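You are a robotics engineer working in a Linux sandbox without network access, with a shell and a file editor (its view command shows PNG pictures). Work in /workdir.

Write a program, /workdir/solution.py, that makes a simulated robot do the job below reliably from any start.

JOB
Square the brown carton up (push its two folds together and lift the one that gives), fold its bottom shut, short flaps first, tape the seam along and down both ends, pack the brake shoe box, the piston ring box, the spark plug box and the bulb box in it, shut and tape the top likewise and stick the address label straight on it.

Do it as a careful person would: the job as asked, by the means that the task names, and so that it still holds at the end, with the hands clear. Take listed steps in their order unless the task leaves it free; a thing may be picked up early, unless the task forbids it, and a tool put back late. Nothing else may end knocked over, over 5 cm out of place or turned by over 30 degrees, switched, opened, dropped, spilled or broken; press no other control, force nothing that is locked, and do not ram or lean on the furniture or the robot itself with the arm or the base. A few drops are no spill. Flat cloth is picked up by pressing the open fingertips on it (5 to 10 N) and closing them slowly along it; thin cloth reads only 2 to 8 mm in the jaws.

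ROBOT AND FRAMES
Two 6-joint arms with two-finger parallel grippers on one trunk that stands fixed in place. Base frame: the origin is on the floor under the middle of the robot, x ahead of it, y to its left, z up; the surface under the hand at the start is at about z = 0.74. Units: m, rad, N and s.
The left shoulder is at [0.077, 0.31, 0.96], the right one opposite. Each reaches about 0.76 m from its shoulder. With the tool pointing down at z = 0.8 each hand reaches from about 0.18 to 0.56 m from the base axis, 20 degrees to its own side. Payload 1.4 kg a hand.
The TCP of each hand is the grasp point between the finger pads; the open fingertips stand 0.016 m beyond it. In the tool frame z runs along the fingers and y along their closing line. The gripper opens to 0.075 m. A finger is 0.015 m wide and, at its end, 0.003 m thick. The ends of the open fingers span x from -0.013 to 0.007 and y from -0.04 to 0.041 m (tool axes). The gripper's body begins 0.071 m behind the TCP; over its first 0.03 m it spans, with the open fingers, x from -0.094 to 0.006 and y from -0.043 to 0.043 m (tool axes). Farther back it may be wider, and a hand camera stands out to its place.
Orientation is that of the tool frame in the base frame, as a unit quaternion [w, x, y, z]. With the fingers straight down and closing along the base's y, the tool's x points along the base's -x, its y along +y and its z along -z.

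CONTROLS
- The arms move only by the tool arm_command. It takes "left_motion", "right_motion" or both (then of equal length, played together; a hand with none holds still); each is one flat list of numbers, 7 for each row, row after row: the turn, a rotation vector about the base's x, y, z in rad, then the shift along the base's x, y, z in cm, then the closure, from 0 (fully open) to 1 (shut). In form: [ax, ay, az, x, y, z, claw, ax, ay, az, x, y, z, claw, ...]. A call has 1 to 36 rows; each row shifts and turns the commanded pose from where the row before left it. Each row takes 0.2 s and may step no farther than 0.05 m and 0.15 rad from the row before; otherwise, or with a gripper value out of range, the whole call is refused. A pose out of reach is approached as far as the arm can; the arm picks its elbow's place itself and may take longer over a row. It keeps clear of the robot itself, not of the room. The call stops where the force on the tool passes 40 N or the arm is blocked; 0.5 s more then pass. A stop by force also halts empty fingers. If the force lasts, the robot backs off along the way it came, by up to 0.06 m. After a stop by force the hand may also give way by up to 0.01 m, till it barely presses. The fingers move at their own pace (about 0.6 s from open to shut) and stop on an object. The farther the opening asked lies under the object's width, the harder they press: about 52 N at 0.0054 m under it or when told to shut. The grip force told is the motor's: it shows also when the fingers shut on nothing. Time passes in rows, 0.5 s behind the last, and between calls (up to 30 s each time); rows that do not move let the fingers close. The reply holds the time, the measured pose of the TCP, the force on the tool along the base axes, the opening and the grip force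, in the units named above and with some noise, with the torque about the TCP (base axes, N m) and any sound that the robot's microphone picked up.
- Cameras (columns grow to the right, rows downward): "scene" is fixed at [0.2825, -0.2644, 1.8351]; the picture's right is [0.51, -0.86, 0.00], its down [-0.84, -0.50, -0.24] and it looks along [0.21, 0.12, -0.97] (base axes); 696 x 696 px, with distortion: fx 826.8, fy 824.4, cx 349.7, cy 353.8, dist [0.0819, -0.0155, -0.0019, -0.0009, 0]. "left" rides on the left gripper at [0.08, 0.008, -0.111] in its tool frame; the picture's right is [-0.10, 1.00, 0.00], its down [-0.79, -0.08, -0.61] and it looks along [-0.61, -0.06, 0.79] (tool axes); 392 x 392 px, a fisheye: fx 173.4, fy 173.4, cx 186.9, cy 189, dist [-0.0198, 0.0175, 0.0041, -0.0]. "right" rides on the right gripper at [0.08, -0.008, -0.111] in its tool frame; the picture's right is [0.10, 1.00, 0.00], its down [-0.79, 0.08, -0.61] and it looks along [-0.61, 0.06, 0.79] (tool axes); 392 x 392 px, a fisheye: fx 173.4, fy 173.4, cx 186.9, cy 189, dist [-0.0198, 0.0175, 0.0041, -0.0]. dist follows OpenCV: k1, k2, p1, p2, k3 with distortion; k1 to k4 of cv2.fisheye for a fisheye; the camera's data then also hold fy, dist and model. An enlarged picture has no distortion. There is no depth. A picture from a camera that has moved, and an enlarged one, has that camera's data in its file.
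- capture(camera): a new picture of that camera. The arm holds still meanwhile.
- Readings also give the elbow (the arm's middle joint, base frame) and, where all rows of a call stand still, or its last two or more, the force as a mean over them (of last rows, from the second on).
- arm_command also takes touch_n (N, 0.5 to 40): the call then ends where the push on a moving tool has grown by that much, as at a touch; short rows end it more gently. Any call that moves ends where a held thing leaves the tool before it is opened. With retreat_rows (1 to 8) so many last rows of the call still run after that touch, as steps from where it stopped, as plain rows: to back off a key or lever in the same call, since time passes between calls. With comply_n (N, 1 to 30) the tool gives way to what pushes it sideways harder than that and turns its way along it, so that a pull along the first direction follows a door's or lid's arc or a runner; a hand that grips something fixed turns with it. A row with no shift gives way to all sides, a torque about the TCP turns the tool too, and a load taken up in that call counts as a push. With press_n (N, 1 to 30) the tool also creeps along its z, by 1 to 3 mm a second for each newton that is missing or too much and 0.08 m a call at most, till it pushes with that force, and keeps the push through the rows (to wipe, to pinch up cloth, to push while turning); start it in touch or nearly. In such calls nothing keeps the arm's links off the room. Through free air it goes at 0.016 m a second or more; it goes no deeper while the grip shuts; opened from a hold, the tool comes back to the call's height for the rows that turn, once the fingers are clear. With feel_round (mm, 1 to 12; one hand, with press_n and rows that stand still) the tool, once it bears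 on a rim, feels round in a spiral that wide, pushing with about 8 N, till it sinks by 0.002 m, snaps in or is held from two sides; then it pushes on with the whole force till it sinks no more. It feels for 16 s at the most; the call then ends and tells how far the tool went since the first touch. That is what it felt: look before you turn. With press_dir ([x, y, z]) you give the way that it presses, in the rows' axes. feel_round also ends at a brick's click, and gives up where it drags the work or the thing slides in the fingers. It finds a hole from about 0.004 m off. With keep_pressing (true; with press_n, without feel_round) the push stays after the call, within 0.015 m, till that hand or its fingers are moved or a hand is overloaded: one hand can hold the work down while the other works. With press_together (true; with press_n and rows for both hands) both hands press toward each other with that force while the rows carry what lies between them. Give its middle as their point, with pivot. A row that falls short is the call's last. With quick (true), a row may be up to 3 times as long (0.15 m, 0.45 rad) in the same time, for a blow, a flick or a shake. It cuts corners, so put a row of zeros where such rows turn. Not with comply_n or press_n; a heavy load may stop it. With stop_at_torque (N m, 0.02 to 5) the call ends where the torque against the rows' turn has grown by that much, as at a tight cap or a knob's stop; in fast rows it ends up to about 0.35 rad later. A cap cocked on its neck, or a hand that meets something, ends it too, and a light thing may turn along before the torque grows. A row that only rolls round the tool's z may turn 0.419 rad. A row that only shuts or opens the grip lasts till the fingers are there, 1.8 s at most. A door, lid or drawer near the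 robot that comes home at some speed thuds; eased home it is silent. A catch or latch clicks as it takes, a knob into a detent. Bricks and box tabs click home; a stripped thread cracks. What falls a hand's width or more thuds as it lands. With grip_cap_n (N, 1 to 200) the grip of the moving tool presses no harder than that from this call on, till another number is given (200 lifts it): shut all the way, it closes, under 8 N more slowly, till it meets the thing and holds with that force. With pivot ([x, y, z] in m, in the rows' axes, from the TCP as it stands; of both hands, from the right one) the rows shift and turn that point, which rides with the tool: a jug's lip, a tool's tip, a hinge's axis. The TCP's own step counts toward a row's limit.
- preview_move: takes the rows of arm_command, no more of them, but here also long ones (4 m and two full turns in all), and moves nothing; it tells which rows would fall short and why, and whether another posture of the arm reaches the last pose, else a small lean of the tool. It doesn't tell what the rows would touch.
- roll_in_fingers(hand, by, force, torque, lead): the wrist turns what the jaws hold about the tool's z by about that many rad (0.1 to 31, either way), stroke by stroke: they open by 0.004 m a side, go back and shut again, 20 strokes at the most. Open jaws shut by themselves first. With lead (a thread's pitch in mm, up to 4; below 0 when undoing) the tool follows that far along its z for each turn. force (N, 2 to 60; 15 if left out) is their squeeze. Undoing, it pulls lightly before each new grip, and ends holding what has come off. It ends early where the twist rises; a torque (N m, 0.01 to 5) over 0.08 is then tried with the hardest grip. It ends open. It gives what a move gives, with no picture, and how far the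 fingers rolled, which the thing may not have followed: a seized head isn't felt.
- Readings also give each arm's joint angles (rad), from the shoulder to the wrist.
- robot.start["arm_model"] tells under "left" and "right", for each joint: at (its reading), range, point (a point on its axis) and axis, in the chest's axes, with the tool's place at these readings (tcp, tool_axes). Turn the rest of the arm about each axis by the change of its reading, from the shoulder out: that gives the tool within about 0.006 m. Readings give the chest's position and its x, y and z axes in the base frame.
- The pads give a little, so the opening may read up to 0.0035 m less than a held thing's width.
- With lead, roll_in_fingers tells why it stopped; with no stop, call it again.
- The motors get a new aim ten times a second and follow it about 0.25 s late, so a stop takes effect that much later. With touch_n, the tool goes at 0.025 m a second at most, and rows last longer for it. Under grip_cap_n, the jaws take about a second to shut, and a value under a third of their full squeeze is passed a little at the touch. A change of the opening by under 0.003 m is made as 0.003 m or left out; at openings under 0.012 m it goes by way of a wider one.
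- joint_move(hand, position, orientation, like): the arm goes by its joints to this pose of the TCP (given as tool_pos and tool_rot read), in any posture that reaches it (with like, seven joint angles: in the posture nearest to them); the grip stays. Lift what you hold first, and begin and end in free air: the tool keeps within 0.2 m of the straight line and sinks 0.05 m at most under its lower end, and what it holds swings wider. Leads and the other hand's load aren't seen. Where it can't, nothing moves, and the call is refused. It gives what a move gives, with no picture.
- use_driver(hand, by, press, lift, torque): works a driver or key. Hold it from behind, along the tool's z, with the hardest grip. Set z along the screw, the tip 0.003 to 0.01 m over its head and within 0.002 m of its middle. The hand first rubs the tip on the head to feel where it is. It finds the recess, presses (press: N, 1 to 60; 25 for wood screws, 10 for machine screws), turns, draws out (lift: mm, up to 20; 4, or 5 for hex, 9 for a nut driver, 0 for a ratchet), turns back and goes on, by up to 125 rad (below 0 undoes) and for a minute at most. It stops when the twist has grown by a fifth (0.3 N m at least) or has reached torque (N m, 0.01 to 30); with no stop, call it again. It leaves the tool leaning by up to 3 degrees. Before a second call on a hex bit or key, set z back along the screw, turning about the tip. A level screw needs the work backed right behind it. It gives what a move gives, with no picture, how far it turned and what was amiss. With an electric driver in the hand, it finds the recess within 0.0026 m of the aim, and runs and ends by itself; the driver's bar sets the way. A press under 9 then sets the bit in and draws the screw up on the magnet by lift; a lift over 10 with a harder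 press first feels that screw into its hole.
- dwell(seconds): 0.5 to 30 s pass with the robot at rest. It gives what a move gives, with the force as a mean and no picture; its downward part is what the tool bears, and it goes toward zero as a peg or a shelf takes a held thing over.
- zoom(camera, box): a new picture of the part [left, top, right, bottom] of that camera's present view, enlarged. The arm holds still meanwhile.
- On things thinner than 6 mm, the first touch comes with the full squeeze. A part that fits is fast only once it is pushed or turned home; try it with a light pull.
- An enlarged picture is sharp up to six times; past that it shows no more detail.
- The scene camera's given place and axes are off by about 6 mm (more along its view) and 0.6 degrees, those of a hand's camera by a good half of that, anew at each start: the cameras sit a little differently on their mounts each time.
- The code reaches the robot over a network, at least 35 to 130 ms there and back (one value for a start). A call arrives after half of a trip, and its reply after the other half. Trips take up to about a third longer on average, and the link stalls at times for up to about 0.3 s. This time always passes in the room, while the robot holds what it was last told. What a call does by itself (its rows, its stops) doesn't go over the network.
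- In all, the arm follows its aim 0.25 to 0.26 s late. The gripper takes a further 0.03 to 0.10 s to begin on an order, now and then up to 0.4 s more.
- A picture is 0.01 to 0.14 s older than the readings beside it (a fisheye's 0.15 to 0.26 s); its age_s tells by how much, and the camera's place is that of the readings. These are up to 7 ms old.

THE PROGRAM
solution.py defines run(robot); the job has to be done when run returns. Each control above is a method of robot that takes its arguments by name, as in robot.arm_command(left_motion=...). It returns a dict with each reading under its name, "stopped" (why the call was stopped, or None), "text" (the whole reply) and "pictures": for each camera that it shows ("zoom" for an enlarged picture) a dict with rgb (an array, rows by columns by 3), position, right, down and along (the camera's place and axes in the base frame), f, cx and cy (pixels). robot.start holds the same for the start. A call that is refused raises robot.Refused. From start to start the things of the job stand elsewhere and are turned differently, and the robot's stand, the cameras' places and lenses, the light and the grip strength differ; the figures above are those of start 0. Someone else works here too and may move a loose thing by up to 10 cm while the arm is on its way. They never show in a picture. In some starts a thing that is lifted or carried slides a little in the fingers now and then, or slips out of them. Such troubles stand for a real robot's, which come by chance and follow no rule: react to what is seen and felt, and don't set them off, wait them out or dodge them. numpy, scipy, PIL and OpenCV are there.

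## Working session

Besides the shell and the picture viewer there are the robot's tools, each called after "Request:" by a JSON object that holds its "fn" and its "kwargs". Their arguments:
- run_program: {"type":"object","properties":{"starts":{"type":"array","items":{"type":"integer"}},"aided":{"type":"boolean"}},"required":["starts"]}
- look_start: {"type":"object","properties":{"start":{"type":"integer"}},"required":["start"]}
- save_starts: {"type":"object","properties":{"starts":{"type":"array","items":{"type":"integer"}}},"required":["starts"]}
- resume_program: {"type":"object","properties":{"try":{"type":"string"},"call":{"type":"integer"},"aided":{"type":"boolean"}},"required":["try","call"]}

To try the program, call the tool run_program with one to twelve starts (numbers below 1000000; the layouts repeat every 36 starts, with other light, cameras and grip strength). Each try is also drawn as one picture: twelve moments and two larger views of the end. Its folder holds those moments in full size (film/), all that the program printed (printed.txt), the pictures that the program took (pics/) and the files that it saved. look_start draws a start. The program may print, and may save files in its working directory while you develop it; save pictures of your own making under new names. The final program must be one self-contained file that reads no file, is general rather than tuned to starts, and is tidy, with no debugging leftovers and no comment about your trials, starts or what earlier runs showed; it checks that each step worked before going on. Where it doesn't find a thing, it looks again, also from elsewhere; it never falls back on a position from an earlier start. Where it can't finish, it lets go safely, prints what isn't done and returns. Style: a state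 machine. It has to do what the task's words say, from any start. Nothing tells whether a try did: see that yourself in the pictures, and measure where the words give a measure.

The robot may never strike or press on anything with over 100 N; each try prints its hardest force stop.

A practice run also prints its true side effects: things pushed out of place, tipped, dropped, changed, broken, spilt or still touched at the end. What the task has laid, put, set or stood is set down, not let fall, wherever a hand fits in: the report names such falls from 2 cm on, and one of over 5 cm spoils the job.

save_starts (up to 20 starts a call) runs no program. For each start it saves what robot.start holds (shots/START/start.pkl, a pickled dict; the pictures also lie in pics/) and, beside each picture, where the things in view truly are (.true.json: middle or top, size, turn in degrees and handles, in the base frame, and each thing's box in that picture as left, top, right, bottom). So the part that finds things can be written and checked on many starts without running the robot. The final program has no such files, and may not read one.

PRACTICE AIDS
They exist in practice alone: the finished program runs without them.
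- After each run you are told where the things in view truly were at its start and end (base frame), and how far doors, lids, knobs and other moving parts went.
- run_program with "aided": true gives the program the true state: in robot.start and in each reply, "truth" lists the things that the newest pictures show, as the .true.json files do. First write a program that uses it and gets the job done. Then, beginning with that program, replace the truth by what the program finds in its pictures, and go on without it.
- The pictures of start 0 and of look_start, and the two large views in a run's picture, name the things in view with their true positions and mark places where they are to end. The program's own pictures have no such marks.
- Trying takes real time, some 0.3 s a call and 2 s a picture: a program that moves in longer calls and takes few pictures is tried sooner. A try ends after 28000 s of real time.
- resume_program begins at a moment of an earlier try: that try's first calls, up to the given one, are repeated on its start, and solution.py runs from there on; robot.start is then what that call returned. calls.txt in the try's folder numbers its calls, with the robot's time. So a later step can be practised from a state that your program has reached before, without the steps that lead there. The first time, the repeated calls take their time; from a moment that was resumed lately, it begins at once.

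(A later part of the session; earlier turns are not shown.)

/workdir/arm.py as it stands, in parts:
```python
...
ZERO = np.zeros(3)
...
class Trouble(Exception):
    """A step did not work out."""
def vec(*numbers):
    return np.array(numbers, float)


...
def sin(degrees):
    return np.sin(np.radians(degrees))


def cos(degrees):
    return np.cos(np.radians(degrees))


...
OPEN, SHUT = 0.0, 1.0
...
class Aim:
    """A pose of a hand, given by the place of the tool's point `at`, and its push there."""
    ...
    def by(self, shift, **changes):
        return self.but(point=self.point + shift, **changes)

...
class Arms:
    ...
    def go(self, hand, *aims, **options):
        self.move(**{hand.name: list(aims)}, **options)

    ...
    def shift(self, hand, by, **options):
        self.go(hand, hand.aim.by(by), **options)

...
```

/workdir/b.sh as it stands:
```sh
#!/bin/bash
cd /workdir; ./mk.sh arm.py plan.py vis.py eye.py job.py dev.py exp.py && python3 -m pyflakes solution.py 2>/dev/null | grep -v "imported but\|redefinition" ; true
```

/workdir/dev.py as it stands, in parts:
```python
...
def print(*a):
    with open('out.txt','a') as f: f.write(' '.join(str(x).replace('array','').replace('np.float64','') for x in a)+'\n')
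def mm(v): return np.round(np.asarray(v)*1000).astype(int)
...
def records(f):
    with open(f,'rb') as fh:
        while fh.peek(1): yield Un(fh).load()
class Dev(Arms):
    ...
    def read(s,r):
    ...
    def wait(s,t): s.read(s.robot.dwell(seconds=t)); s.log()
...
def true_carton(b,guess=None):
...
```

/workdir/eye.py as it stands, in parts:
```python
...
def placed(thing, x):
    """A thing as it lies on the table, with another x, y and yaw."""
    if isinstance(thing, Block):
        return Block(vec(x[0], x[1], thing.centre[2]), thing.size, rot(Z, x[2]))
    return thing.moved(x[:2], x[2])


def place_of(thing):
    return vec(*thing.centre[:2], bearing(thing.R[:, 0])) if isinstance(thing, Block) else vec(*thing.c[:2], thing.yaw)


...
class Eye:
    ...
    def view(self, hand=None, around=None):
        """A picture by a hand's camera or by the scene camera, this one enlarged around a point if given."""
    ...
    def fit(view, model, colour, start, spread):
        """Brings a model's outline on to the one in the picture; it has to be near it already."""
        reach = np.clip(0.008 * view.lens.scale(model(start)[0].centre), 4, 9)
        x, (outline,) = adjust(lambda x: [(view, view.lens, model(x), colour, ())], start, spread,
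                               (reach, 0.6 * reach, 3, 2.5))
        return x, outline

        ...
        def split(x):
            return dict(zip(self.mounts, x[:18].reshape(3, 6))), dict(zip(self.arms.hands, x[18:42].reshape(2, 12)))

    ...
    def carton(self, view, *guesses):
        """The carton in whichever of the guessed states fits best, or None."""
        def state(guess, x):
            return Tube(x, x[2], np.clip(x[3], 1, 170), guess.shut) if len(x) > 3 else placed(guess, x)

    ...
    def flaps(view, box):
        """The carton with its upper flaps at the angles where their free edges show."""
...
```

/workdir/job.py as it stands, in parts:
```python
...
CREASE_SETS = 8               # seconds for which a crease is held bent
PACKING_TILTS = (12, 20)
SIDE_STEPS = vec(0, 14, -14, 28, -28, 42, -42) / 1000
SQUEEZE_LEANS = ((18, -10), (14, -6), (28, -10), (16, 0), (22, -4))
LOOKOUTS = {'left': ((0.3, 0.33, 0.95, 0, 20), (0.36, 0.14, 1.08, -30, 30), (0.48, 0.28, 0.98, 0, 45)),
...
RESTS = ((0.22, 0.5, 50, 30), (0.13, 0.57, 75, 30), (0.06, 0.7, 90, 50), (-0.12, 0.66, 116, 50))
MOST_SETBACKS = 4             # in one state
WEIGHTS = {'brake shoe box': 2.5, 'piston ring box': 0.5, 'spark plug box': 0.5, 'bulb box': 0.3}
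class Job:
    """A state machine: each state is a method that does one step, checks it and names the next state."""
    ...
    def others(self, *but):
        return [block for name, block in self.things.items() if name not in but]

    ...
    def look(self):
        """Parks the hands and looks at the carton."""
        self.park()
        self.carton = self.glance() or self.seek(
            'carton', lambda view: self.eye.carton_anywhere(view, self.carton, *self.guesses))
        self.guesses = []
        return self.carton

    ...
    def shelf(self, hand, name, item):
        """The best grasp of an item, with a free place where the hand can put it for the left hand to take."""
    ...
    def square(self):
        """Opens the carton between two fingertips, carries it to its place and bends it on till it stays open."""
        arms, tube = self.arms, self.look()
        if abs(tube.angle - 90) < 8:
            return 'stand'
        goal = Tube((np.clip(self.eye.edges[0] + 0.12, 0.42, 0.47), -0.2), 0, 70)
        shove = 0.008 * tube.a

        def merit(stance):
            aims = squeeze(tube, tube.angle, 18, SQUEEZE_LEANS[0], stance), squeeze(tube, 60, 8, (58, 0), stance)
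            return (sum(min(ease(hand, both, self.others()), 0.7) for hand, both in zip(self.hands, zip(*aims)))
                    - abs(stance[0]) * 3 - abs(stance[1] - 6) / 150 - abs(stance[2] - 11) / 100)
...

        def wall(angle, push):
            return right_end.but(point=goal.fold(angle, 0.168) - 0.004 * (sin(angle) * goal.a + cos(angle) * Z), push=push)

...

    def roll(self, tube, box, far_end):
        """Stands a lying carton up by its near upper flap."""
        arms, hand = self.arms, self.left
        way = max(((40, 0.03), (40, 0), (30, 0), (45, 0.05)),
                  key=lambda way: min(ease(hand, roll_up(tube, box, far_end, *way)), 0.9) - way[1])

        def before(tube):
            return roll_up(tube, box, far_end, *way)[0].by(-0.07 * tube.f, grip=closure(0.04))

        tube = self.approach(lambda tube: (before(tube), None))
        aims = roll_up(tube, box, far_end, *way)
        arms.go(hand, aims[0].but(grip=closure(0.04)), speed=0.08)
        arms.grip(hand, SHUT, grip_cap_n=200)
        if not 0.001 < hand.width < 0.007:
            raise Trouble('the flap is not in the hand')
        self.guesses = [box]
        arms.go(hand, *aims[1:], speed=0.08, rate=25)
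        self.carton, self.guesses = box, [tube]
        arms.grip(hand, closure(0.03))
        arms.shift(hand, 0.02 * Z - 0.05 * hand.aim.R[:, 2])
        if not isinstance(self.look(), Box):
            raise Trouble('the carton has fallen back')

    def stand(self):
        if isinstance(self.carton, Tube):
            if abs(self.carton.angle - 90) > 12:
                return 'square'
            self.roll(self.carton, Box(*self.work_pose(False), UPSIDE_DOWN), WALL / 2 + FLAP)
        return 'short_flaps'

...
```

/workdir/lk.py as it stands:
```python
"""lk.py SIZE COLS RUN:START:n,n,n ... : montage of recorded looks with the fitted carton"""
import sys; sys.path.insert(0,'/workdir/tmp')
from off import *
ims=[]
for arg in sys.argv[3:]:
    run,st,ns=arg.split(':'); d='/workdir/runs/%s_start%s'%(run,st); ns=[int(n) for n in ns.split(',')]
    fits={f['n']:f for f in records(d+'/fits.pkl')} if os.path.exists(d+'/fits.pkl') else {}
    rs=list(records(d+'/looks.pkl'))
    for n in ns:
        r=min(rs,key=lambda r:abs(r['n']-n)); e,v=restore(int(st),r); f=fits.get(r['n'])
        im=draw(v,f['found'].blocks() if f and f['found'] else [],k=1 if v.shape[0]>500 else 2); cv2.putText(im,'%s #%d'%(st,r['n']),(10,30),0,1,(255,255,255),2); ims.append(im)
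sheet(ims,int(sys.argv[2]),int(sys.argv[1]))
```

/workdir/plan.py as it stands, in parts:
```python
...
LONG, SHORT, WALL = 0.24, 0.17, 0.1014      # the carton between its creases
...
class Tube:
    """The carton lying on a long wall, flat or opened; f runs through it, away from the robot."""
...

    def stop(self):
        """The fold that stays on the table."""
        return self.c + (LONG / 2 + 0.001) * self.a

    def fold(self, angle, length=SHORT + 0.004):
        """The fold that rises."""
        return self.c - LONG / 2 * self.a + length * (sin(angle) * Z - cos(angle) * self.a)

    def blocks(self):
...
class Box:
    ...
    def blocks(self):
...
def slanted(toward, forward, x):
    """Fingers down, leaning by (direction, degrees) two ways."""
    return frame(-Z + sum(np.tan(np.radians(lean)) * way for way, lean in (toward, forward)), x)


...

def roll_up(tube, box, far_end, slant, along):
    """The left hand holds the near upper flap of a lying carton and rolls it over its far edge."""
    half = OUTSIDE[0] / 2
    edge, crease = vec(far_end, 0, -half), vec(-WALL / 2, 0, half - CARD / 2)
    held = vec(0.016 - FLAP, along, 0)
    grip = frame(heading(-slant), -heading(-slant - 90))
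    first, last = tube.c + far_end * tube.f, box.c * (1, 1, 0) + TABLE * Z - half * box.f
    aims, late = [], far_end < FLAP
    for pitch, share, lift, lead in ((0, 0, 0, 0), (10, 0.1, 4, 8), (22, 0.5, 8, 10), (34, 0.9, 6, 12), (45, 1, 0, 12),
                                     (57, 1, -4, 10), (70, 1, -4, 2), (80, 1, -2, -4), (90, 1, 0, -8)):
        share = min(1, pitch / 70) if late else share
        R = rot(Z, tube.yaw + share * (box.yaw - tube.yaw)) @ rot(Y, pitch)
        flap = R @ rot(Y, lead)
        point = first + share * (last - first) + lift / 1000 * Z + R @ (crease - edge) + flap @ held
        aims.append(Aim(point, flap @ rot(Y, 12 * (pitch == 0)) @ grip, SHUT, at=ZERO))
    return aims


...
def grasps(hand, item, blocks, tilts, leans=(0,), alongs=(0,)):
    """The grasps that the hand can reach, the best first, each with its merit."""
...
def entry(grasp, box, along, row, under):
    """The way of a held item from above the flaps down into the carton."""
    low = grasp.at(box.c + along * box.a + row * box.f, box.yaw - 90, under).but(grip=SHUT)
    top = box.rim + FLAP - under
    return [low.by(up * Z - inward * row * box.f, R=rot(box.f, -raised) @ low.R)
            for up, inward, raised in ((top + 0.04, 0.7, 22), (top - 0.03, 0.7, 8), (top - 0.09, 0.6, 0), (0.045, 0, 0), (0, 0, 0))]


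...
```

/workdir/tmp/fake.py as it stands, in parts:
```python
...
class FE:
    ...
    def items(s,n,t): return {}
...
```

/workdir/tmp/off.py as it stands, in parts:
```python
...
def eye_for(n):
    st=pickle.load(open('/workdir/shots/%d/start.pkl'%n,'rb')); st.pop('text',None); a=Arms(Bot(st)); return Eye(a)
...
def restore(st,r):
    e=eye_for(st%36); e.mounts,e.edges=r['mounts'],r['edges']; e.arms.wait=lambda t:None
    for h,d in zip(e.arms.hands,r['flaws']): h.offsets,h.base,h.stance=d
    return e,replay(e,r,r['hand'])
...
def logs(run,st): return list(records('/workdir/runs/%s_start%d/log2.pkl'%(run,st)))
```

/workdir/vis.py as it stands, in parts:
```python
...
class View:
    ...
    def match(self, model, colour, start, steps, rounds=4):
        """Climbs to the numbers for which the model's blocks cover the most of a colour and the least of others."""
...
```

```bash
cd /workdir && cat eye.py; grep -n "^def \|^class \|    def " vis.py
```

```text
from vis import *

# --------------------------------------------------------------------------
# Finding the things
# --------------------------------------------------------------------------
COLOURS = {**dict(zip(ITEMS, ('red', 'blue', 'yellow', 'green'))), 'label': 'white', 'carton': 'card'}
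FLAW_SPREAD = np.r_[np.radians((0.8, 0.8, 0.8, 3, 2, 3)), [0.015] * 3, np.radians([0.3] * 3)]
MOUNT_SPREAD = np.r_[[0.006] * 3, np.radians([0.6] * 3)]
FINGER_HULL = np.array([(-0.015, -0.002, 0.019), (0.009, -0.002, 0.019), (0.009, 0.005, 0.019), (-0.015, 0.005, 0.019),
                        (0.009, -0.002, -0.071), (0.009, 0.03, -0.06), (-0.09, -0.002, -0.065), (-0.09, 0.03, -0.065)])
PALM_HULL = np.array(list(product((-0.09, 0.014), (-0.055, 0.055), (-0.062, -0.09, -0.12, -0.2))))
CAMERA_HULL = np.array(list(product((0.0, 0.105), (-0.03, 0.03), (-0.08, -0.15))))
SPOKES = np.array([unit(way) for way in product((-1, 0, 1), repeat=3) if any(way)])


def placed(thing, x):
    """A thing as it lies on the table, with another x, y and yaw."""
    if isinstance(thing, Block):
        return Block(vec(x[0], x[1], thing.centre[2]), thing.size, rot(Z, x[2]))
    return thing.moved(x[:2], x[2])


def place_of(thing):
    return vec(*thing.centre[:2], bearing(thing.R[:, 0])) if isinstance(thing, Block) else vec(*thing.c[:2], thing.yaw)


def blocks_of(thing):
    return [thing] if isinstance(thing, Block) else thing.blocks()


def feeder(label):
    return lying(label.centre + 0.026 * label.R[:, 0], bearing(label.R[:, 0]), FEEDER)


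def gun_parts(gun):
    """The red parts: the handle, and the hub of the roll as a star of strips."""
    hub = gun.centre + gun.R @ HUB
    return [Block(gun.centre + gun.R @ (-0.0935, HANDLE[1], 0), (0.12, HANDLE_WIDTH, 0.028), gun.R)] + [
        Block(hub, (2 * HUB_RADIUS * cos(11.25), 2 * HUB_RADIUS * sin(11.25), 0), rot(Z, angle))
        for angle in np.arange(0, 180, 22.5)]


class Eye:
    """Finds things by their colours and outlines, with cameras whose true places it works out first."""

    def __init__(self, arms):
        self.arms = arms
        self.mounts = dict.fromkeys(('scene', 'left', 'right'), np.zeros(6))    # shift and turn, in the lens's axes
        self.scene = Lens(arms.robot.start['pictures']['scene'])
        self.edges = None             # the table's near and left edge

    # ---- pictures --------------------------------------------------------
    @staticmethod
    def true_lens(told, mount, hand=None, chain=None, q=None):
        lens = told.moved(turned(told.R @ mount[3:]), told.position, told.R @ mount[:3])
        if hand:
            (p, R), (true_p, true_R) = hand.told.chain(q)[:2], chain.chain(q)[:2]
            lens = lens.moved(true_R @ R.T, p, true_p - p)
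        return lens

    def view(self, hand=None, around=None):
        """A picture by a hand's camera or by the scene camera, this one enlarged around a point if given."""
        camera = hand.name if hand else 'scene'
        if hand:
            self.arms.wait(0.8)
        if around is None:
            picture = self.arms.read(self.arms.robot.capture(camera=camera))['pictures'][camera]
        else:
            half = min(340, 0.3 * self.scene.scale(around))
            middle = np.clip(self.scene.project(around), half, 695 - half)
            box = [int(edge) for edge in (*(middle - half), *(middle + half))]
            picture = self.arms.read(self.arms.robot.zoom(camera=camera, box=box))['pictures']['zoom']
        told = Lens(picture)
        view = View(picture['rgb'], self.true_lens(told, self.mounts[camera], hand, hand, hand and hand.q))
        view.taken = told, hand, hand and hand.q
        for arm in self.arms.hands:
            self.blot(view, arm, arm is hand)
        return view

    @staticmethod
    def blot(view, hand, own):
        """Marks where an arm hides the room."""
        p, R, joints, _ = hand.chain(hand.q)
        hulls = [(FINGER_HULL + hand.width / 2 * Y) * (1, side, 1) for side in (1, -1)] + [PALM_HULL]
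        hulls += [ball[:3] + ball[3] * SPOKES for ball in hand.carried] + [CAMERA_HULL] * (not own)
        hulls = [p + hull @ R.T for hull in hulls]
        if not own:
            links = np.vstack([joints[1:5], p + R @ (-0.044, 0, -0.166)])
            hulls += [np.vstack([a + 0.058 * SPOKES, b + 0.058 * SPOKES]) for a, b in zip(links, links[1:])]
        for hull in hulls:
            if own or ((hull - view.lens.position) @ view.lens.R[:, 2]).min() > 0:
                view.paint(view.hidden, hull)

    def hiding(self, hand, aim):
        """The share of the working area that an arm would hide from the scene camera."""
        points = np.array(list(product(np.arange(0.22, 0.72, 0.04), np.arange(-0.42, 0.36, 0.04), (TABLE, 0.95))))
        p, _, joints, _ = hand.chain(hand.angles(aim))
        links = np.vstack([joints[1:5], p])
        rays = points - self.scene.position
        arm = np.linspace(links[:-1], links[1:], 5).reshape(-1, 1, 3) - self.scene.position
        return np.mean(np.linalg.norm(np.cross(arm, rays), axis=-1).min(0) < 0.07 * np.linalg.norm(rays, axis=1))

    @staticmethod
    def fit(view, model, colour, start, spread):
        """Brings a model's outline on to the one in the picture; it has to be near it already."""
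        reach = np.clip(0.008 * view.lens.scale(model(start)[0].centre), 4, 9)
        x, (outline,) = adjust(lambda x: [(view, view.lens, model(x), colour, ())], start, spread,
                               (reach, 0.6 * reach, 3, 2.5))
        return x, outline

    # ---- the cameras' true places ------------------------------------------
    @staticmethod
    def sightings(view, lens, things, before):
        return [(view, lens, blocks_of(thing), COLOURS[name], before[name]) for name, thing in things.items()]

    def align(self, view, things, before):
        """The outlines of known things in a picture of a hand that may be some degrees off."""
        _, hand, q = view.taken
        pivot, marks = hand.chain(q)[0], []
        for name, thing in things.items():
            inside = [block.centre + (k * CORNERS * block.size) @ block.R.T for block in blocks_of(thing)
                      for k in ((0.9, 0.6) if name == 'carton' else (0.5,))]
            marks.append((cv2.GaussianBlur(view.evidence(COLOURS[name]), (0, 0), 2), np.vstack(inside)))

        def lens(x):
            return view.lens.moved(turned(x[3:]), pivot, x[:3])

        def worth(x):
            return sum(sample(image, lens(x).project(points)).mean() for image, points in marks) - 12 * x @ x

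        start = max((np.r_[ZERO, turn] for turn in product(np.radians(np.arange(-9, 10, 2.25)), repeat=3)), key=worth)
        return adjust(lambda x: self.sightings(view, lens(x), things, before), start, np.repeat((0.02, 0.1), 3), (10, 7, 4, 2.5))[1]

    def calibrate(self, views, things):
        """Fits the flaws of the arms, the mounts of the cameras and the things' places to all the pictures at once."""
        def in_front(view):
            solids = [things[name] for name in ITEMS if name in things] + [feeder(things[name]) for name in things if name == 'label']
            return {name: [solid for solid in solids if name == 'carton' or name != 'label'
                           and norm(solid.centre - view.lens.position) < norm(thing.centre - view.lens.position)]
                    for name, thing in things.items()}

        used, outlines = [], []
        for view in views:
            before = in_front(view)
            found = (self.align(view, things, before) if view.taken[1]
                     else [Outline(*sighting, 3) for sighting in self.sightings(view, view.lens, things, before)])
            if sum(outline.met > 0.5 and len(outline.offsets) > 6 for outline in found) >= 2:
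                used, outlines = used + [(view, before)], outlines + found
        if min(sum(view.taken[1] is hand for view, _ in used) for hand in self.arms.hands) < 5:
            raise Trouble('the hands see too little to find their true places')

        def split(x):
            return dict(zip(self.mounts, x[:18].reshape(3, 6))), dict(zip(self.arms.hands, x[18:42].reshape(2, 12)))

        def scene(x):
            (mounts, flaws), sightings = split(x), []
            chains = {hand: Chain(hand.side, flaws[hand]) for hand in flaws}
            moved = {name: placed(things[name], place) for name, place in zip(things, x[42:].reshape(-1, 3))}
            for view, before in used:
                told, hand, q = view.taken
                lens = self.true_lens(told, mounts[hand.name if hand else 'scene'], hand, chains.get(hand), q)
                sightings += self.sightings(view, lens, moved, before)
            return sightings

        start = np.r_[np.zeros(42), np.ravel([place_of(thing) for thing in things.values()])]
        spread = np.r_[MOUNT_SPREAD, np.tile(0.55 * MOUNT_SPREAD, 2), np.tile(FLAW_SPREAD, 2), np.tile((0.05, 0.05, 10), len(things))]
        x, _ = adjust(scene, start, spread, (40, 8, 2), outlines)
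        self.mounts, flaws = split(x)
        for hand in flaws:
            hand.amend(flaws[hand])
        self.report = x, [np.concatenate([o.errors(*s[1:3]) for o, s in zip(outlines, scene(x)) if s[0] is view]) for view, _ in used]

    # ---- things ----------------------------------------------------------
    def table(self, view):
        cells = view.map(view.mask('table'), TABLE, (0.17, -0.6), (1.0, 0.7)) > 0.5
        near = np.argmax(cells.sum(1) > 40)
        left = cells.shape[1] - np.argmax(cells[near:near + 175].sum(0)[::-1] > 30)
        self.edges = max(0.2, 0.17 + CELL * near), -0.6 + CELL * left
        return self.edges

    def region(self, right):
        return vec(self.edges[0] - 0.05, right), vec(0.9, self.edges[1] + 0.03)

    def find(self, view, name, shapes, region):
        """The best fit of any of the shapes on any large patch of the thing's colour, or None."""
        colour, found = COLOURS[name], []
        for shape in shapes:
            patches = view.patches(colour, shape.centre[2] + shape.size[2] / 4, *region)
            for patch in [patch for patch in patches if 0.3 < patch.size[:2].prod() / shape.size[:2].prod() < 4][:2]:
                for turn in (0, 90):
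                    x, worth = view.match(lambda x: [placed(shape, x)], colour, place_of(patch) + turn * Z, (0.004, 0.004, 8), 3)
                    block = placed(shape, x)
                    around = view.share([Block(block.centre, block.size + (0.08, 0.08, 0), block.R)], colour)
                    if view.share([block], colour) > max(0.55, 1.7 * around) and x[1] < self.edges[1]:
                        found.append((worth * (1 if shape is shapes[0] else 0.88), shape, x))
        if not found:
            return None
        _, shape, x = max(found, key=lambda entry: entry[0])
        x, outline = self.fit(view, lambda x: [placed(shape, x)], colour, x, vec(0.02, 0.02, 20))
        return placed(shape, x) if outline.met > 0.55 else None

    def item(self, view, name, carton):
        """An item that lies on any of its faces, on the table or on the flat carton."""
        def lying_at(under):
            shapes = [lying(ZERO, 0, ITEMS[name][order], under) for order in ([0, 1, 2], [0, 2, 1], [1, 2, 0])]
            return self.find(view, name, shapes, self.region(-0.42))

        item = lying_at(TABLE)
        if item and isinstance(carton, Tube) and min(block.distance(item.centre) for block in carton.blocks()) < item.size[2] / 2:
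            return lying_at(TABLE + 2 * CARD)
        return item

    def item_again(self, view, name, item):
        """An item near where it was, with its axes named as they were."""
        found = self.find(view, name, [item], (item.centre[:2] - 0.17, item.centre[:2] + 0.17))
        if not found:
            return item if view.share([item], COLOURS[name]) > 0.6 else None
        turn = wrap(place_of(found)[2] - place_of(item)[2], 90 if item.size[0] - item.size[1] < 0.004 else 180)
        return item.moved(found.centre, rot(Z, turn))

    @staticmethod
    def inside(view, name, box):
        """Whether an item shows in the open carton."""
        hollow = Block(box.c - WALL / 2 * Z, (SHORT, LONG, WALL), box.R)
        return view.share([hollow], COLOURS[name]) > 0.01

    def label(self, view):
        """The label on its feeder, with x away from the robot."""
        label = self.find(view, 'label', [lying(ZERO, 0, LABEL, TABLE + FEEDER[2])], self.region(-0.2))
        return label and placed(label, vec(*label.centre[:2], wrap(place_of(label)[2], 180)))

    def leaflet(self, view):
        """A block round the leaflet, which stands across the back of the table."""
        for patch in view.patches('white', TABLE, (self.edges[0] + 0.3, -0.8), (1.15, 0.5))[:1]:
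            low, high = corners(patch).min(0), corners(patch).max(0)
            if high[1] - low[1] > 0.2:
                return Block((low[0] + 0.1, (low[1] + high[1]) / 2, 0.87), (0.2, high[1] - low[1], 0.27))
        return None

    def carton_anywhere(self, view, *states):
        """The carton in one of these states, wherever it has got to."""
        for patch in view.patches('card', TABLE + 0.05, (self.edges[0] - 0.12, -0.62), (self.edges[0] + 0.44, 0.3))[:1]:
            return self.carton(view, *(state.moved(patch.centre, state.yaw + turn) for state in states for turn in (0, 40, -40)))
        return None

    def overview(self, view):
        """Whatever shows of the things as they lie at first."""
        self.table(view)
        carton = self.carton_anywhere(view, Tube(ZERO, 0, 2))
        things = {name: self.item(view, name, carton) for name in ITEMS}
        things.update(label=self.label(view), carton=carton, leaflet=self.leaflet(view))
        return {name: thing for name, thing in things.items() if thing}

    def gun(self, view):
        found = []
        for patch in view.patches('red', TABLE + 0.04, (self.edges[0] - 0.1, -0.9), (0.8, -0.1))[:3]:
            hub = patch.size[1] > 0.045
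            for turn in range(0, 360, 45 if hub else 180):
                yaw = place_of(patch)[2] + turn
                xy = patch.centre - rot(Z, yaw) @ (HUB if hub else (-0.0935, HANDLE[1], 0))
                found.append(view.match(lambda x: gun_parts(lying(x, x[2], GUN)), 'red', vec(*xy[:2], yaw), (0.008, 0.008, 8), 3))
        if not found:
            return None
        x = max(found, key=lambda entry: entry[1])[0]
        x, outline = self.fit(view, lambda x: gun_parts(lying(x, x[2], GUN)), 'red', x, vec(0.02, 0.02, 20))
        parts = gun_parts(lying(x, x[2], GUN))
        return lying(x, x[2], GUN) if min(view.share(parts[:1], 'red'), view.share(parts[1:], 'red')) > 0.6 else None

    def carton(self, view, *guesses):
        """The carton in whichever of the guessed states fits best, or None."""
        def state(guess, x):
            return Tube(x, x[2], np.clip(x[3], 1, 170), guess.shut) if len(x) > 3 else placed(guess, x)

        found = []
        for guess in guesses:
            free = isinstance(guess, Tube) and not guess.shut and guess.angle > 5
            start = np.r_[place_of(guess), [guess.angle] * int(free)]
            x, worth = view.match(lambda x: state(guess, x).blocks(), 'card', start, vec(0.016, 0.016, 6, 12)[:len(start)])
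            found.append((worth, guess, x))
        _, guess, x = max(found, key=lambda entry: entry[0])
        if isinstance(guess, Box):
            guess = self.flaps(view, placed(guess, x))
        x, outline = self.fit(view, lambda x: state(guess, x).blocks(), 'card', x, vec(0.01, 0.01, 5, 10)[:len(x)])
        carton = state(guess, x)
        self.quality = outline.met, view.share(carton.blocks(), 'card')
        if outline.met < 0.2 or view.share(carton.blocks(), 'card') < 0.55:
            return None
        return self.flaps(view, carton) if isinstance(carton, Box) else carton

    @staticmethod
    def flaps(view, box):
        """The carton with its upper flaps at the angles where their free edges show."""
        light = cv2.GaussianBlur(np.log(view.rgb.sum(2)), (0, 0), 0.8)
        found = box.moved(box.c, box.yaw)
        for index, side in enumerate(SIDES):
            if box.angle[side] >= 90:
                continue
            across = np.cross(Z, box.out(side)) * (SHORT if index < 2 else LONG)
            angles = np.arange(-30, 100, 1.5)
            points = np.array([box.on(side, angle, FLAP, -CARD / 2) for angle in angles])[:, None]
            points = points + np.linspace(-0.42, 0.42, 25)[:, None] * across
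            pixels = view.lens.project(points)
            step = unit((pixels[0, -1] - pixels[0, 0])[::-1] * (1, -1)) * 0.0025 * view.lens.scale(box.c)
            seen = sample(view.hidden, pixels, 0, 1) == 0
            for block in [block for i, block in enumerate(box.blocks()) if i != 2 * index + 1]:
                seen &= ~hides(block, view.lens.position, points + 0.004 * Z)
            contrast = np.minimum(abs(sample(light, pixels + step) - sample(light, pixels - step)), 0.4)
            worth = (contrast * seen).sum(1) / (seen.sum(1) + 4)
            found.angle[side] = angles[np.argmax((worth + 0.02) * (1 + 2 * np.exp(-((angles - box.angle[side]) / 20) ** 2)))]
        return found

    @staticmethod
    def taped(view, box):
        """Whether tape covers the seam's right half, and its left half."""
        halves = [box.c + CARD * Z + np.outer(np.linspace(0, side * 0.112, 20), box.a) for side in (-1, 1)]
        return [min(sample(view.mask('tape'), view.lens.project(half + aside * box.f)).mean() for aside in (-0.006, 0.006)) > 0.85
                for half in halves]
20:def corners(block):
24:def hides(block, eye, points):
31:def sample(image, pixels, order=1, outside=0):
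35:class Lens:
38:    def __init__(self, picture):
45:    def moved(self, turn, pivot, shift):
50:    def project(self, points):
63:    def scale(self, points):
68:class View:
71:    def __init__(self, rgb, lens):
81:    def table_tint(self, rgb):
92:    def mask(self, colour):
100:    def shade(self, colour):
107:    def paint(self, image, points, value=1, lens=None):
112:    def cover(self, blocks, lens=None):
119:    def evidence(self, colour):
123:    def map(self, image, height, low, high):
128:    def patches(self, colour, height, low, high):
141:    def match(self, model, colour, start, steps, rounds=4):
145:        def worth(x):
160:    def share(self, blocks, colour):
166:class Outline:
169:    def __init__(self, view, lens, blocks, colour, before, reach):
205:    def points(self, blocks):
209:    def errors(self, lens, blocks):
213:def adjust(scene, start, spread, reaches, outlines=None):
220:        def errors(trial):
```

```bash
cd /workdir && cat tmp/off.py; sed -n 138,164p vis.py; cat dev.py | head -170
```

```text
"""offline helpers"""
import sys; sys.path.insert(0,'/workdir')
from dev import *
from builtins import print
import json,time,warnings; warnings.simplefilter('ignore')
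class Bot:
    def __init__(s,start): s.start=start; s.pic=None
    def capture(s,camera): return {'pictures':{camera:s.pic or s.start['pictures'][camera]}}
    def zoom(s,camera,box): return {'pictures':{'zoom':s.pic}}
def eye_for(n):
    st=pickle.load(open('/workdir/shots/%d/start.pkl'%n,'rb')); st.pop('text',None); a=Arms(Bot(st)); return Eye(a)
def truth(n,cam='scene'): return {t['name']:t for t in json.load(open('/workdir/shots/%d/pics/000_%s.true.json'%(n,cam)))['things']}
SF=pickle.load(open('/workdir/tmp/scenefit.pkl','rb'))
def true_mount(e,n):
    x=SF[n]; x=x[0] if isinstance(x,tuple) else x; R=e.scene.R; e.mounts['scene']=np.r_[R.T@x[:3],R.T@x[3:6]]
def replay(e,r,hand=None):
    for h,q,w,c in zip(e.arms.hands,r['q'],r['w'],r['carried']): h.q,h.width,h.carried=q,w,c
    e.arms.robot.pic={**r['pic'],'rgb':cv2.imdecode(r['pic']['rgb'],1)}
    return e.view(hand and getattr(e.arms,hand))
def draw(view,blocks,k=1,colour=(0,255,0),im=None):
    if im is None: im=cv2.resize(np.clip(view.rgb*(1-0.3*view.hidden[...,None])+30*view.hidden[...,None]*np.array([1,0,1]),0,255).astype(np.uint8)[...,::-1],None,fx=k,fy=k)
    for b in blocks:
        for a,c in corners(b)[RIDGES]:
            cv2.polylines(im,[np.int32(((view.lens.project(np.linspace(a,c,6))+0.5)*k-0.5)*16)],False,colour,1,cv2.LINE_AA,4)
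    return im
def sheet(ims,cols,size,f='/workdir/tmp/a.png'):
    ims=[cv2.resize(i,(size,size),interpolation=cv2.INTER_AREA) for i in ims]
    while len(ims)%cols: ims.append(ims[0]*0)
    cv2.imwrite(f,np.vstack([np.hstack(ims[i:i+cols]) for i in range(0,len(ims),cols)]))
def restore(st,r):
    e=eye_for(st%36); e.mounts,e.edges=r['mounts'],r['edges']; e.arms.wait=lambda t:None
    for h,d in zip(e.arms.hands,r['flaws']): h.offsets,h.base,h.stance=d
    return e,replay(e,r,r['hand'])
def look(run,st,n): return min(records('/workdir/runs/%s_start%d/looks.pkl'%(run,st)),key=lambda r:abs(r['n']-n))
def logs(run,st): return list(records('/workdir/runs/%s_start%d/log2.pkl'%(run,st)))
                                 rot(Z, wrap(yaw + 90 * (size[1] > size[0]), 180))))
        return patches

    def match(self, model, colour, start, steps, rounds=4):
        """Climbs to the numbers for which the model's blocks cover the most of a colour and the least of others."""
        evidence = self.evidence(colour)

        def worth(x):
            cover = self.cover(model(x))
            return cv2.mean(evidence, cover)[0] * cv2.countNonZero(cover)

        x, best = np.array(start, float), worth(start)
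        for scale in 0.5 ** np.arange(rounds):
            before = -np.inf
            while best > before:
                before = best
                for step in scale * np.vstack([np.diag(steps), -np.diag(steps)]):
                    value = worth(x + step)
                    if value > best + 1:
                        x, best = x + step, value
        return x, best

    def share(self, blocks, colour):
        """How much of what can be seen of the blocks has a colour."""
        seen = self.cover(blocks) & ~self.hidden
        return cv2.mean(self.mask(colour), seen)[0] if cv2.countNonZero(seen) > 20 else 0.0

from job import *
import pickle,glob,os,sys,io,cv2
np.set_printoptions(precision=3,suppress=True,linewidth=170)
def print(*a):
    with open('out.txt','a') as f: f.write(' '.join(str(x).replace('array','').replace('np.float64','') for x in a)+'\n')
def mm(v): return np.round(np.asarray(v)*1000).astype(int)
def project(pic,P):
    d=np.atleast_2d(P)-pic['position']; x=d@pic['right'];y=d@pic['down'];z=d@pic['along']
    m=pic.get('model'); fy=pic.get('fy',pic['f'])
    if m=='fisheye':
        r=np.hypot(x,y)+1e-12; t=np.arctan2(r,z); k=pic['dist']; td=t*(1+k[0]*t**2+k[1]*t**4+k[2]*t**6+k[3]*t**8); a,b=x/r*td,y/r*td
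    else:
        a,b=x/z,y/z
        if m=='radial':
            k1,k2,p1,p2,k3=pic['dist']; r2=a*a+b*b; g=1+k1*r2+k2*r2*r2+k3*r2**3
            a,b=a*g+2*p1*a*b+p2*(r2+2*a*a),b*g+p1*(r2+2*b*b)+2*p2*a*b
    return np.column_stack([pic['cx']+pic['f']*a,pic['cy']+fy*b])
def _make(name):
    c=globals()[name]; return c.__new__(c)
class Pk(pickle.Pickler):
    def persistent_id(s,o):
        if type(o).__name__ in ('Aim','Block','Box','Tube','Grasp'): return (type(o).__name__,vars(o))
class Un(pickle.Unpickler):
    def persistent_load(s,p): o=_make(p[0]); o.__dict__.update(p[1]); return o
def records(f):
    with open(f,'rb') as fh:
        while fh.peek(1): yield Un(fh).load()
class Dev(Arms):
    def __init__(s,robot):
        s.errs=[]; s.T={}; s.n=0; s.cam=robot.start.get('pictures',{}).get('scene'); s.seen=[]; s.quiet=True; s.job=None; s.saved=None; s.eye_saved=None; s.watch=None
        super().__init__(robot); s.n=0
        if s.clock>0:
            best=[]
            for f in sorted(glob.glob('/workdir/runs/*/log2.pkl'),key=lambda f:int(f[14:-9].split('_')[0]))[::-1][:40]:
                for e in records(f):
                    if abs(e['t']-s.clock)<31: best.append((np.abs(np.array(e['q'])-[h.q for h in s.hands]).max()+0.01*abs(e['t']-s.clock),-len(best),f,e))
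            d,_,f,e=min(best); print('resumed',f[14:-9],e['n'],e['job']['state'],'dt %.2f d %.3f'%(e['t']-s.clock,d))
            s.T={**e['T'],**s.T}; s.saved=e['job']; s.source=f; s.n=e['n']; s.cam=e['cam']; s.eye_saved=e.get('eye')
            for h,d in zip(s.hands,e.get('flaws',())): h.offsets,h.base,h.stance=d
            for h,d in zip(s.hands,e['h']): h.sent,h.sense,h.trim,h.load,h.aim,h.carried=d
    def read(s,r):
        s.n+=1
        if 'clock' in r: s.clock=r['clock']
        if 'left_force' in r: s.last=r
        if r.get('stopped'): print('  #%d'%s.n,r['stopped'][:60],s.F(s.left).round(),s.F(s.right).round())
        for p in r.get('pictures',{}).values(): s.picture=p
        for t in r.get('truth',[]): s.T[t['name'].replace('brown carton ','')]=t
        s.seen=[t['name'].replace('brown carton ','') for t in r.get('truth',[])]
        extra=[l for l in r.get('text','').split('\n') if 'sound' in l or 'heard' in l or 'thud' in l or 'out of reach' in l]
        extra=[l for l in extra if 'rip' not in l]
        if extra: print('  #%d'%s.n,*extra)
        return super().read(r)
    def log(s):
        with open('log2.pkl','ab') as f:
            Pk(f).dump(dict(t=s.clock,n=s.n,F=[s.F(h) for h in s.hands],w=[h.width for h in s.hands],T=s.T,seen=s.seen,job={k:(v[0].name,*v[1:]) if k=='held' and v else v for k,v in vars(s.job).items() if k not in ('arms','eye','left','right','hands','view')},flaws=[(h.offsets,h.base,h.stance) for h in s.hands],q=[h.q for h in s.hands],cam=s.cam and {k:v for k,v in s.cam.items() if k!='rgb'},
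                eye=s.job.eye.memory(),h=[(h.sent,h.sense,h.trim,h.load,h.aim,h.carried) for h in s.hands]))
    def play(s,commands,**o):
        for h,c in commands.items():
            q=np.array([x[0] for x in c]); ov=np.maximum(JOINT_LOW-q,q-JOINT_HIGH).max(0)
            if ov.max()>0.03: print('  #%d !limit'%(s.n+1),h.name,np.round(np.degrees(np.maximum(ov,0))))
        try: super().play(commands,**o)
        finally:
            s.log()
            if not s.quiet: s.show(*commands)
    def F(s,h): return np.array(s.last[h.name+'_force'])
    def show(s,*hs):
        print('#%d'%s.n,*['%s%s e%s F%s%s'%(h.name[0],mm(h.point(h.aim.at)),mm(h.point(h.aim.at)-h.aim.point),np.round(s.F(h)).astype(int),' w%.1f'%(h.width*1000) if 0.0005<h.width<0.074 else '') for h in hs],s.watch(s) if s.watch else '')
    def snap(s,cam='scene'):
        p=s.read(s.robot.capture(camera=cam))['pictures'][cam]
        if cam=='scene': s.cam=p
        s.log(); return p
    def wait(s,t): s.read(s.robot.dwell(seconds=t)); s.log()
    def look(s,P,half=0.2,cam='scene'):
        if cam=='scene':
            if s.cam is None: s.snap()
            c=s.cam
        else:
            h=getattr(s,cam); R=h.R; sg=h.side
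            c=dict(position=h.point(vec(.08,.008*sg,-.111)),right=R@[-.1*sg,1,0],down=R@[-.79,-.08*sg,-.61],along=R@[-.61,-.06*sg,.79],f=173.4,cx=190,cy=190,model='fisheye',dist=[0,0,0,0])
        u,v=project(c,P)[0]; W=696 if cam=='scene' else 392
        a=min(W/2,half*c['f']/norm(np.array(P)-c['position'])); u=np.clip(u,a,W-a); v=np.clip(v,a,W-a)
        r=s.read(s.robot.zoom(camera=cam,box=[int(u-a),int(v-a),int(u+a),int(v+a)]))['pictures']['zoom']; s.log(); return r
def cpose(b):
    """middle of the front wall, carton axes (u,t,n), opening angle"""
    th=[b.T[n]['now'] if n!='back wall' else 180-b.T[n]['now'] for n in ('left wall','right wall','back wall') if n in b.seen] or [b.T['left wall']['now']]
    t=th[0]; e=vec(cos(t),0,sin(t)); m=vec(-sin(t),0,cos(t)); A=vec(-.12,0,.00175); B=A+.24*X
    M={'brown carton':('centre',0*X),'left wall':('centre',A+.085*e+.00175*m),'right wall':('centre',B+.085*e-.00175*m),'back wall':('centre',A+.17*e+.12*X+.00175*Z)}
    for s,nm in ((-1,'bottom'),(1,'top')):
        M['front %s flap'%nm]=('pivot',s*.0507*Y); M['back %s flap'%nm]=('pivot',M['back wall'][1]+s*.0507*Y)
        for k in ('left','right'): M['%s %s flap'%(k,nm)]=('pivot',M[k+' wall'][1]+s*.0468*Y)
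    ns=[n for n in M if n in b.seen]
    if len(ns)<3: ns=[n for n in M if n in b.T]
    P=np.array([M[n][1] for n in ns]); Q=np.array([b.T[n][M[n][0]] for n in ns])
    R=Rotation.align_vectors(Q-Q.mean(0),P-P.mean(0))[0].as_matrix()
    return Q.mean(0)-R@P.mean(0),R,t
def cmid(b):
    O,R,t=cpose(b); return O+R@vec(.085*cos(t),0,.00175+.085*sin(t)),R
def cs(b):
    O,R,t=cpose(b); return ' '.join(['C',str(mm(cmid(b)[0])),'y%.0f p%.0f'%(bearing(R[:,0])+90,np.degrees(np.arccos(np.clip(-R[2,1],-1,1))))+(' r%.0f'%np.degrees(np.arcsin(R[2,0])) if abs(R[2,0])>0.03 else '')+(' th%.0f'%t if abs(t-89)>3 else ''),' '.join('%s=%d%s'%(''.join(w[0] for w in n.split()[:2]),t['now'],'' if n in b.seen else '?') for n,t in sorted(b.T.items()) if 'flap' in n and abs(t['now'])>2.5 and not (b.job.strokes>0 and 'bottom' in n and t['now']>87))])
def true_carton(b,guess=None):
    O,R,t=cpose(b); c=cmid(b)[0]
    if abs(R[2,1])<0.7:
        f=R[:,1]*np.sign(R[0,1]); return Tube(O if R[2,2]>0 and t<80 or t>100 else c-(0.085*cos(t)*R[:,0]*np.sign(R[2,2])),bearing(f),t if t>2.5 else 0,b.job.strokes>0)
    up='bottom' if R[2,1]<0 else 'top'; n=R[:,2]; want=heading(guess.yaw if guess else 0); sg=np.sign(n@want)
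    yaw=bearing(n*sg); yaw=yaw if guess is None else guess.yaw+wrap(yaw-guess.yaw)
    B=Box(c,yaw,UPSIDE_DOWN if up=='bottom' else UPRIGHT)
    lr=('left','right') if R[:,0]@B.a<0 else ('right','left'); nf=('front','back') if sg>0 else ('back','front')
    for k,nm in zip(SIDES,lr+nf): B.angle[k]=b.T['%s %s flap'%(nm,up)]['now']
    return B
def true_block(t): return Block(t['centre'],t['size'],rot(Z,t['yaw']))
def true_label(b):
    t=b.T['address label']; return Block(t['centre'],LABEL,rot(Z,t['yaw']+90))
class DevEye(Eye):
    def __init__(s,b):
        if b.saved: b.robot.start['pictures']={'scene':b.cam or next(records(b.source.replace('log2','looks')))['pic']}
        super().__init__(b); b.cam={k:v for k,v in b.robot.start['pictures']['scene'].items() if k!='rgb'}
    def memory(s): return dict(mounts=s.mounts,edges=s.edges)
    def keep(s,what,view,**k):
        b=s.arms
        with open('looks.pkl','ab') as f: Pk(f).dump(dict(what=what,n=b.n,pic=view.pic,hand=view.taken[1] and view.taken[1].name,state=b.job.state,T=b.T,seen=b.seen,mounts=s.mounts,edges=s.edges,
            flaws=[(h.offsets,h.base,h.stance) for h in b.hands],q=[h.q for h in b.hands],w=[h.width for h in b.hands],carried=[h.carried for h in b.hands],**k))
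    def view(s,hand=None,around=None):
        v=super().view(hand,around); v.pic=dict(s.arms.picture); v.pic['rgb']=cv2.imencode('.png',v.pic['rgb'])[1]; s.keep('view',v); s.arms.log(); return v
    def calibrate(s,views,things):
        super().calibrate(views,things); x,res=s.report; s.off=np.r_[np.mean([p[:2]-s.arms.T[k]['centre'][:2] for k,p in zip(things,x[42:].reshape(-1,3)) if k in s.arms.T] or [(0,0)],0),0]
        print('  cal',list(things)[-2:],len(things),'n%d worst %.1f'%(len(res),max(np.median(abs(r)) for r in res)),'off',mm(s.off[:2]),'edges',mm(s.edges))
    def carton(s,view,*g):
        c=super().carton(view,*g); b=s.arms
        with open('fits.pkl','ab') as f: Pk(f).dump(dict(n=b.n,guesses=g,found=c))
        t=''
        if c and 'left wall' in b.T:
            r=true_carton(b,c); t='e%s %.0f %s'%(mm(c.c-r.c)[:2],c.yaw-r.yaw,cs(b))
        print(' #%d'%b.n,c and '%s%s y%.0f %s'%(type(c).__name__[0],mm(c.c[:2]),c.yaw,'%.0f'%c.angle if isinstance(c,Tube) else '/'.join('%.0f'%a for a in c.angle.values())),'q%.1f %.1f'%s.quality,t); return c
    def gun(s,view):
        g=super().gun(view); t=s.arms.T.get('red tape gun')
        if view.taken[1]: print(' #%d gun'%s.arms.n,g and mm(g.centre[:2]),g and t and 'e%s %.0f'%(mm(g.centre-t['centre'])[:2],wrap(place_of(g)[2]-t['yaw'])))
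        return g
class DevJob(Job):
    def __getattribute__(s,name):
        if name!='state' and name==object.__getattribute__(s,'__dict__').get('state'):
            b=s.arms; print('==',name,'#%d'%b.n,'t%.0f'%b.clock); b.quiet=name not in s.loud; b.watch=cs if 'left wall' in b.T else None; b.log()
            if name==s.until and s.strokes>=s.after or s.setbacks>s.most: raise StopIteration
        return object.__getattribute__(s,name)
def start(robot,eye=None):
    b=Dev(robot); j=b.job=DevJob(b,DevEye(b))
    if b.saved:
        vars(j).update(b.saved)
        if j.__dict__.get('held'): j.held=(getattr(b,j.held[0]),*j.held[1:])
    if b.eye_saved: vars(j.eye).update(b.eye_saved)
    return b,j
def steps(b,j,until=None,loud=(),after=0,most=9):
    import traceback
    j.until,j.loud,j.after,j.most=until,loud,after,most
    try: j.run(); b.log(); print('== end #%d t%.0f'%(b.n,b.clock))
    except StopIteration: pass
    except Exception: print('#%d'%b.n,traceback.format_exc()[-700:])
def gun_true(b):
    g=b.T['red tape gun']; G=b.right.R@TAPE_GRIP.T
    a=unit(G@[-.093,-.018,0]); t=unit(np.array(g['handles'][0])-g['centre']); G=turned(np.cross(a,t))@G
    return np.array(g['centre']),G
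def gs(b):
    B=true_carton(b,b.job.carton); c,G=gun_true(b); p=c+G@ROLLER-B.c-CARD*Z
    return 'roller %s lean %.0f side %.0f %.0f'%(mm([p@B.a,p@B.f,p[2]]),48-np.degrees(np.arctan2(-G[2,0],-G[:,0]@B.a)),np.degrees(np.arcsin(G[2,2])),np.degrees(np.arcsin(G[:,2]@B.a)))+('' if 'red tape gun' in b.seen else '(old)')
def first_state(): pass
```

```bash
cd /workdir && python3 - <<'E'
import re
s=open('job.py').read()
s=s.replace("SQUEEZE_LEANS = ((18, -10), (14, -6), (28, -10), (16, 0), (22, -4))","SQUEEZE_LEANS = ((14, -6), (18, -10), (12, -2), (22, -6))")
s=s.replace("MOST_SETBACKS = 4 ","MOST_SETBACKS = 7 ")
a=s.index("        def wall(angle, push):\n"); b=s.index("    def roll(self, tube, box, far_end)")
s=s[:a]+'''        arms.go(self.right, *(bend(goal, angle, stance[0], 2.5, down) for angle, down in ((75, 2), (90, 3), (105, 4), (115, 5))),
                speed=0.06, rate=25)
        arms.go(self.right, bend(goal, 115, stance[0], 1, 6))
        arms.go(self.left, left_end.by(0.01 * goal.a + 0.005 * Z, push=ZERO), left_end.by(0.16 * goal.a + 0.1 * Z, push=ZERO))
        arms.go(self.right, bend(goal, 135, stance[0], 1, 8), speed=0.04)
        arms.wait(CREASE_SETS)
        arms.go(self.right, *(bend(goal, angle, stance[0], 0, down) for angle, down in ((130, 3), (115, 2), (100, 1), (82, 0))),
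                speed=0.05, rate=25)
        arms.shift(self.right, 0.08 * Z - 0.03 * goal.a)
        self.carton, self.guesses = Tube(goal.c + 0.01 * goal.a, 0, 90), []
        if abs(self.look().angle - 90) > SQUARE_ENOUGH:
            raise Trouble('the carton does not stay square')
        return 'stand'

'''+s[b:]
s=s.replace("if abs(tube.angle - 90) < 8:","if abs(tube.angle - 90) <= SQUARE_ENOUGH:").replace("if abs(self.carton.angle - 90) > 12:","if abs(self.carton.angle - 90) > SQUARE_ENOUGH:")
s=s.replace("PACKING_TILTS =","SQUARE_ENOUGH = 14            # degrees\nPACKING_TILTS =",1)
open('job.py','w').write(s)
s=open('plan.py').read()
s=s.replace('''def roll_up(tube''','''def bend(tube, angle, along, sideways, down):
    """The back of the right hand's finger bears on the risen fold."""
    lean = np.interp(angle, (60, 90, 115), (0, -24, -46))
    corner = tube.fold(angle) + along * tube.f - 0.003 * (sin(angle) * tube.a + cos(angle) * Z)
    return Aim(corner, slanted((tube.a, lean), (tube.f, 11), -tube.f), SHUT, sideways * tube.a - down * Z,
               vec(-0.002, 0.0045, 0.005))


def roll_up(tube''')
s=s.replace('''    def stop(self):
''','''    def bent(self, angle):
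        """At another angle, with its middle where it was."""
        return Tube(self.c + SHORT / 2 * (cos(angle) - cos(self.angle)) * self.a, self.yaw, angle, self.shut)

    def stop(self):
''')
open('plan.py','w').write(s)
s=open('eye.py').read()
a=s.index("        def state(guess, x):"); b=s.index("        carton = state(guess, x)")
s=s[:a]+'''        def state(guess, x):
            return placed(guess, x).bent(x[3]) if len(x) > 3 else placed(guess, x)

        found = []
        for guess in guesses:
            free = isinstance(guess, Tube) and not guess.shut and guess.angle > 5
            for trial in [guess] + [guess.bent(angle) for angle in (2, 15, 30, 45, 60, 72, 110) if free]:
                x, worth = view.match(lambda x: placed(trial, x).blocks(), 'card', place_of(trial), (0.016, 0.016, 6))
                found.append((worth * (1 if trial is guess else 0.99), placed(trial, x), x, free and trial.angle > 5))
        _, guess, x, free = max(found, key=lambda entry: entry[0])
        if isinstance(guess, Box):
            guess = self.flaps(view, guess)
        x = np.r_[x, guess.angle] if free else x
        x, outline = self.fit(view, lambda x: state(guess, x).blocks(), 'card', x, vec(0.01, 0.01, 5, 2)[:len(x)])
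'''+s[b:]
open('eye.py','w').write(s)
E
cat > tmp/t5.py <<'E'
from off import *
for run,st in [(a.split('_')[0],int(a.split('_')[1])) for a in sys.argv[1:]]:
    for f in records('/workdir/runs/%s_start%d/fits.pkl'%(run,st)):
        if not isinstance(f['guesses'][0],Tube) or f['guesses'][0].angle<5: continue
        r=look(run,st,f['n']); e,v=restore(st,r); t=time.time()
        c=e.carton(v,*f['guesses'])
        class B: T=r['T']; seen=r['seen']; job=type('J',(),dict(strokes=0))
        tr=true_carton(B,c)
        print(st,f['n'],c and ('%.0f'%c.angle,mm(c.c-tr.c)[:2].tolist()),'true %.0f'%tr.angle,'q%.1f %.1f'%e.quality,'%.1fs'%(time.time()-t))
E
cd tmp && python3 t5.py 098_3 098_12 098_30
```

```text
3 204 ('48', [-4, -2]) true 48 q0.9 1.0 0.6s
12 166 ('91', [-10, -12]) true 89 q0.7 1.0 0.5s
30 142 ('93', [-1, -2]) true 93 q0.9 1.0 0.6s
```

```bash
cd /workdir && ./b.sh; cat > tmp/t6.py <<'E'
from off import *
def job_at(run,st,n=None):
    L=logs(run,st); e=L[-1] if n is None else min(L,key=lambda e:abs(e['n']-n))
    ey=eye_for(st%36); a=ey.arms; vars(ey).update(e['eye'])
    for h,d,q in zip(a.hands,e['flaws'],e['q']): h.offsets,h.base,h.stance=d; h.q=q
    for h,d in zip(a.hands,e['h']): h.sent,h.sense,h.trim,h.load,h.aim,h.carried=d
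    j=Job(a,ey); vars(j).update(e['job']); return j,e
if __name__=='__main__':
    j,e=job_at('098',21)
    for k,b in j.things.items(): print(k,mm(b.centre),mm(b.size),round(place_of(b)[2]))
    print(mm(j.carton.c),j.carton.yaw)
    n='piston ring box'; it=j.things[n]
    for h in j.hands:
        g=grasps(h,it,j.others(n),range(0,56,9),(0,12,-12),(0,-0.3)); print(h.name,len(g),[round(m,2) for m,_ in g[:3]],j.shelf(h,n,it)[0])
E
cd tmp && python3 t6.py; cd ..; python3 lk.py 600 1 098:21:90
```

```text
brake shoe box [310 216 758] [115  55  36] 63
piston ring box [439 111 750] [58 56 20] 159
bulb box [558  11 759] [75 40 38] -55
label [658 122 815] [114  76   0] -3
leaflet [538 -34 870] [200 822 270] 0
feeder [684 120 778] [118 120  75] -3
gun [ 480 -630  769] [307 125  58] 29
spark plug box [358 409 752] [85 26 24] 18
[ 334 -173  740] 20.177348776122393
left 0 [] -inf
right 0 [] -inf
```

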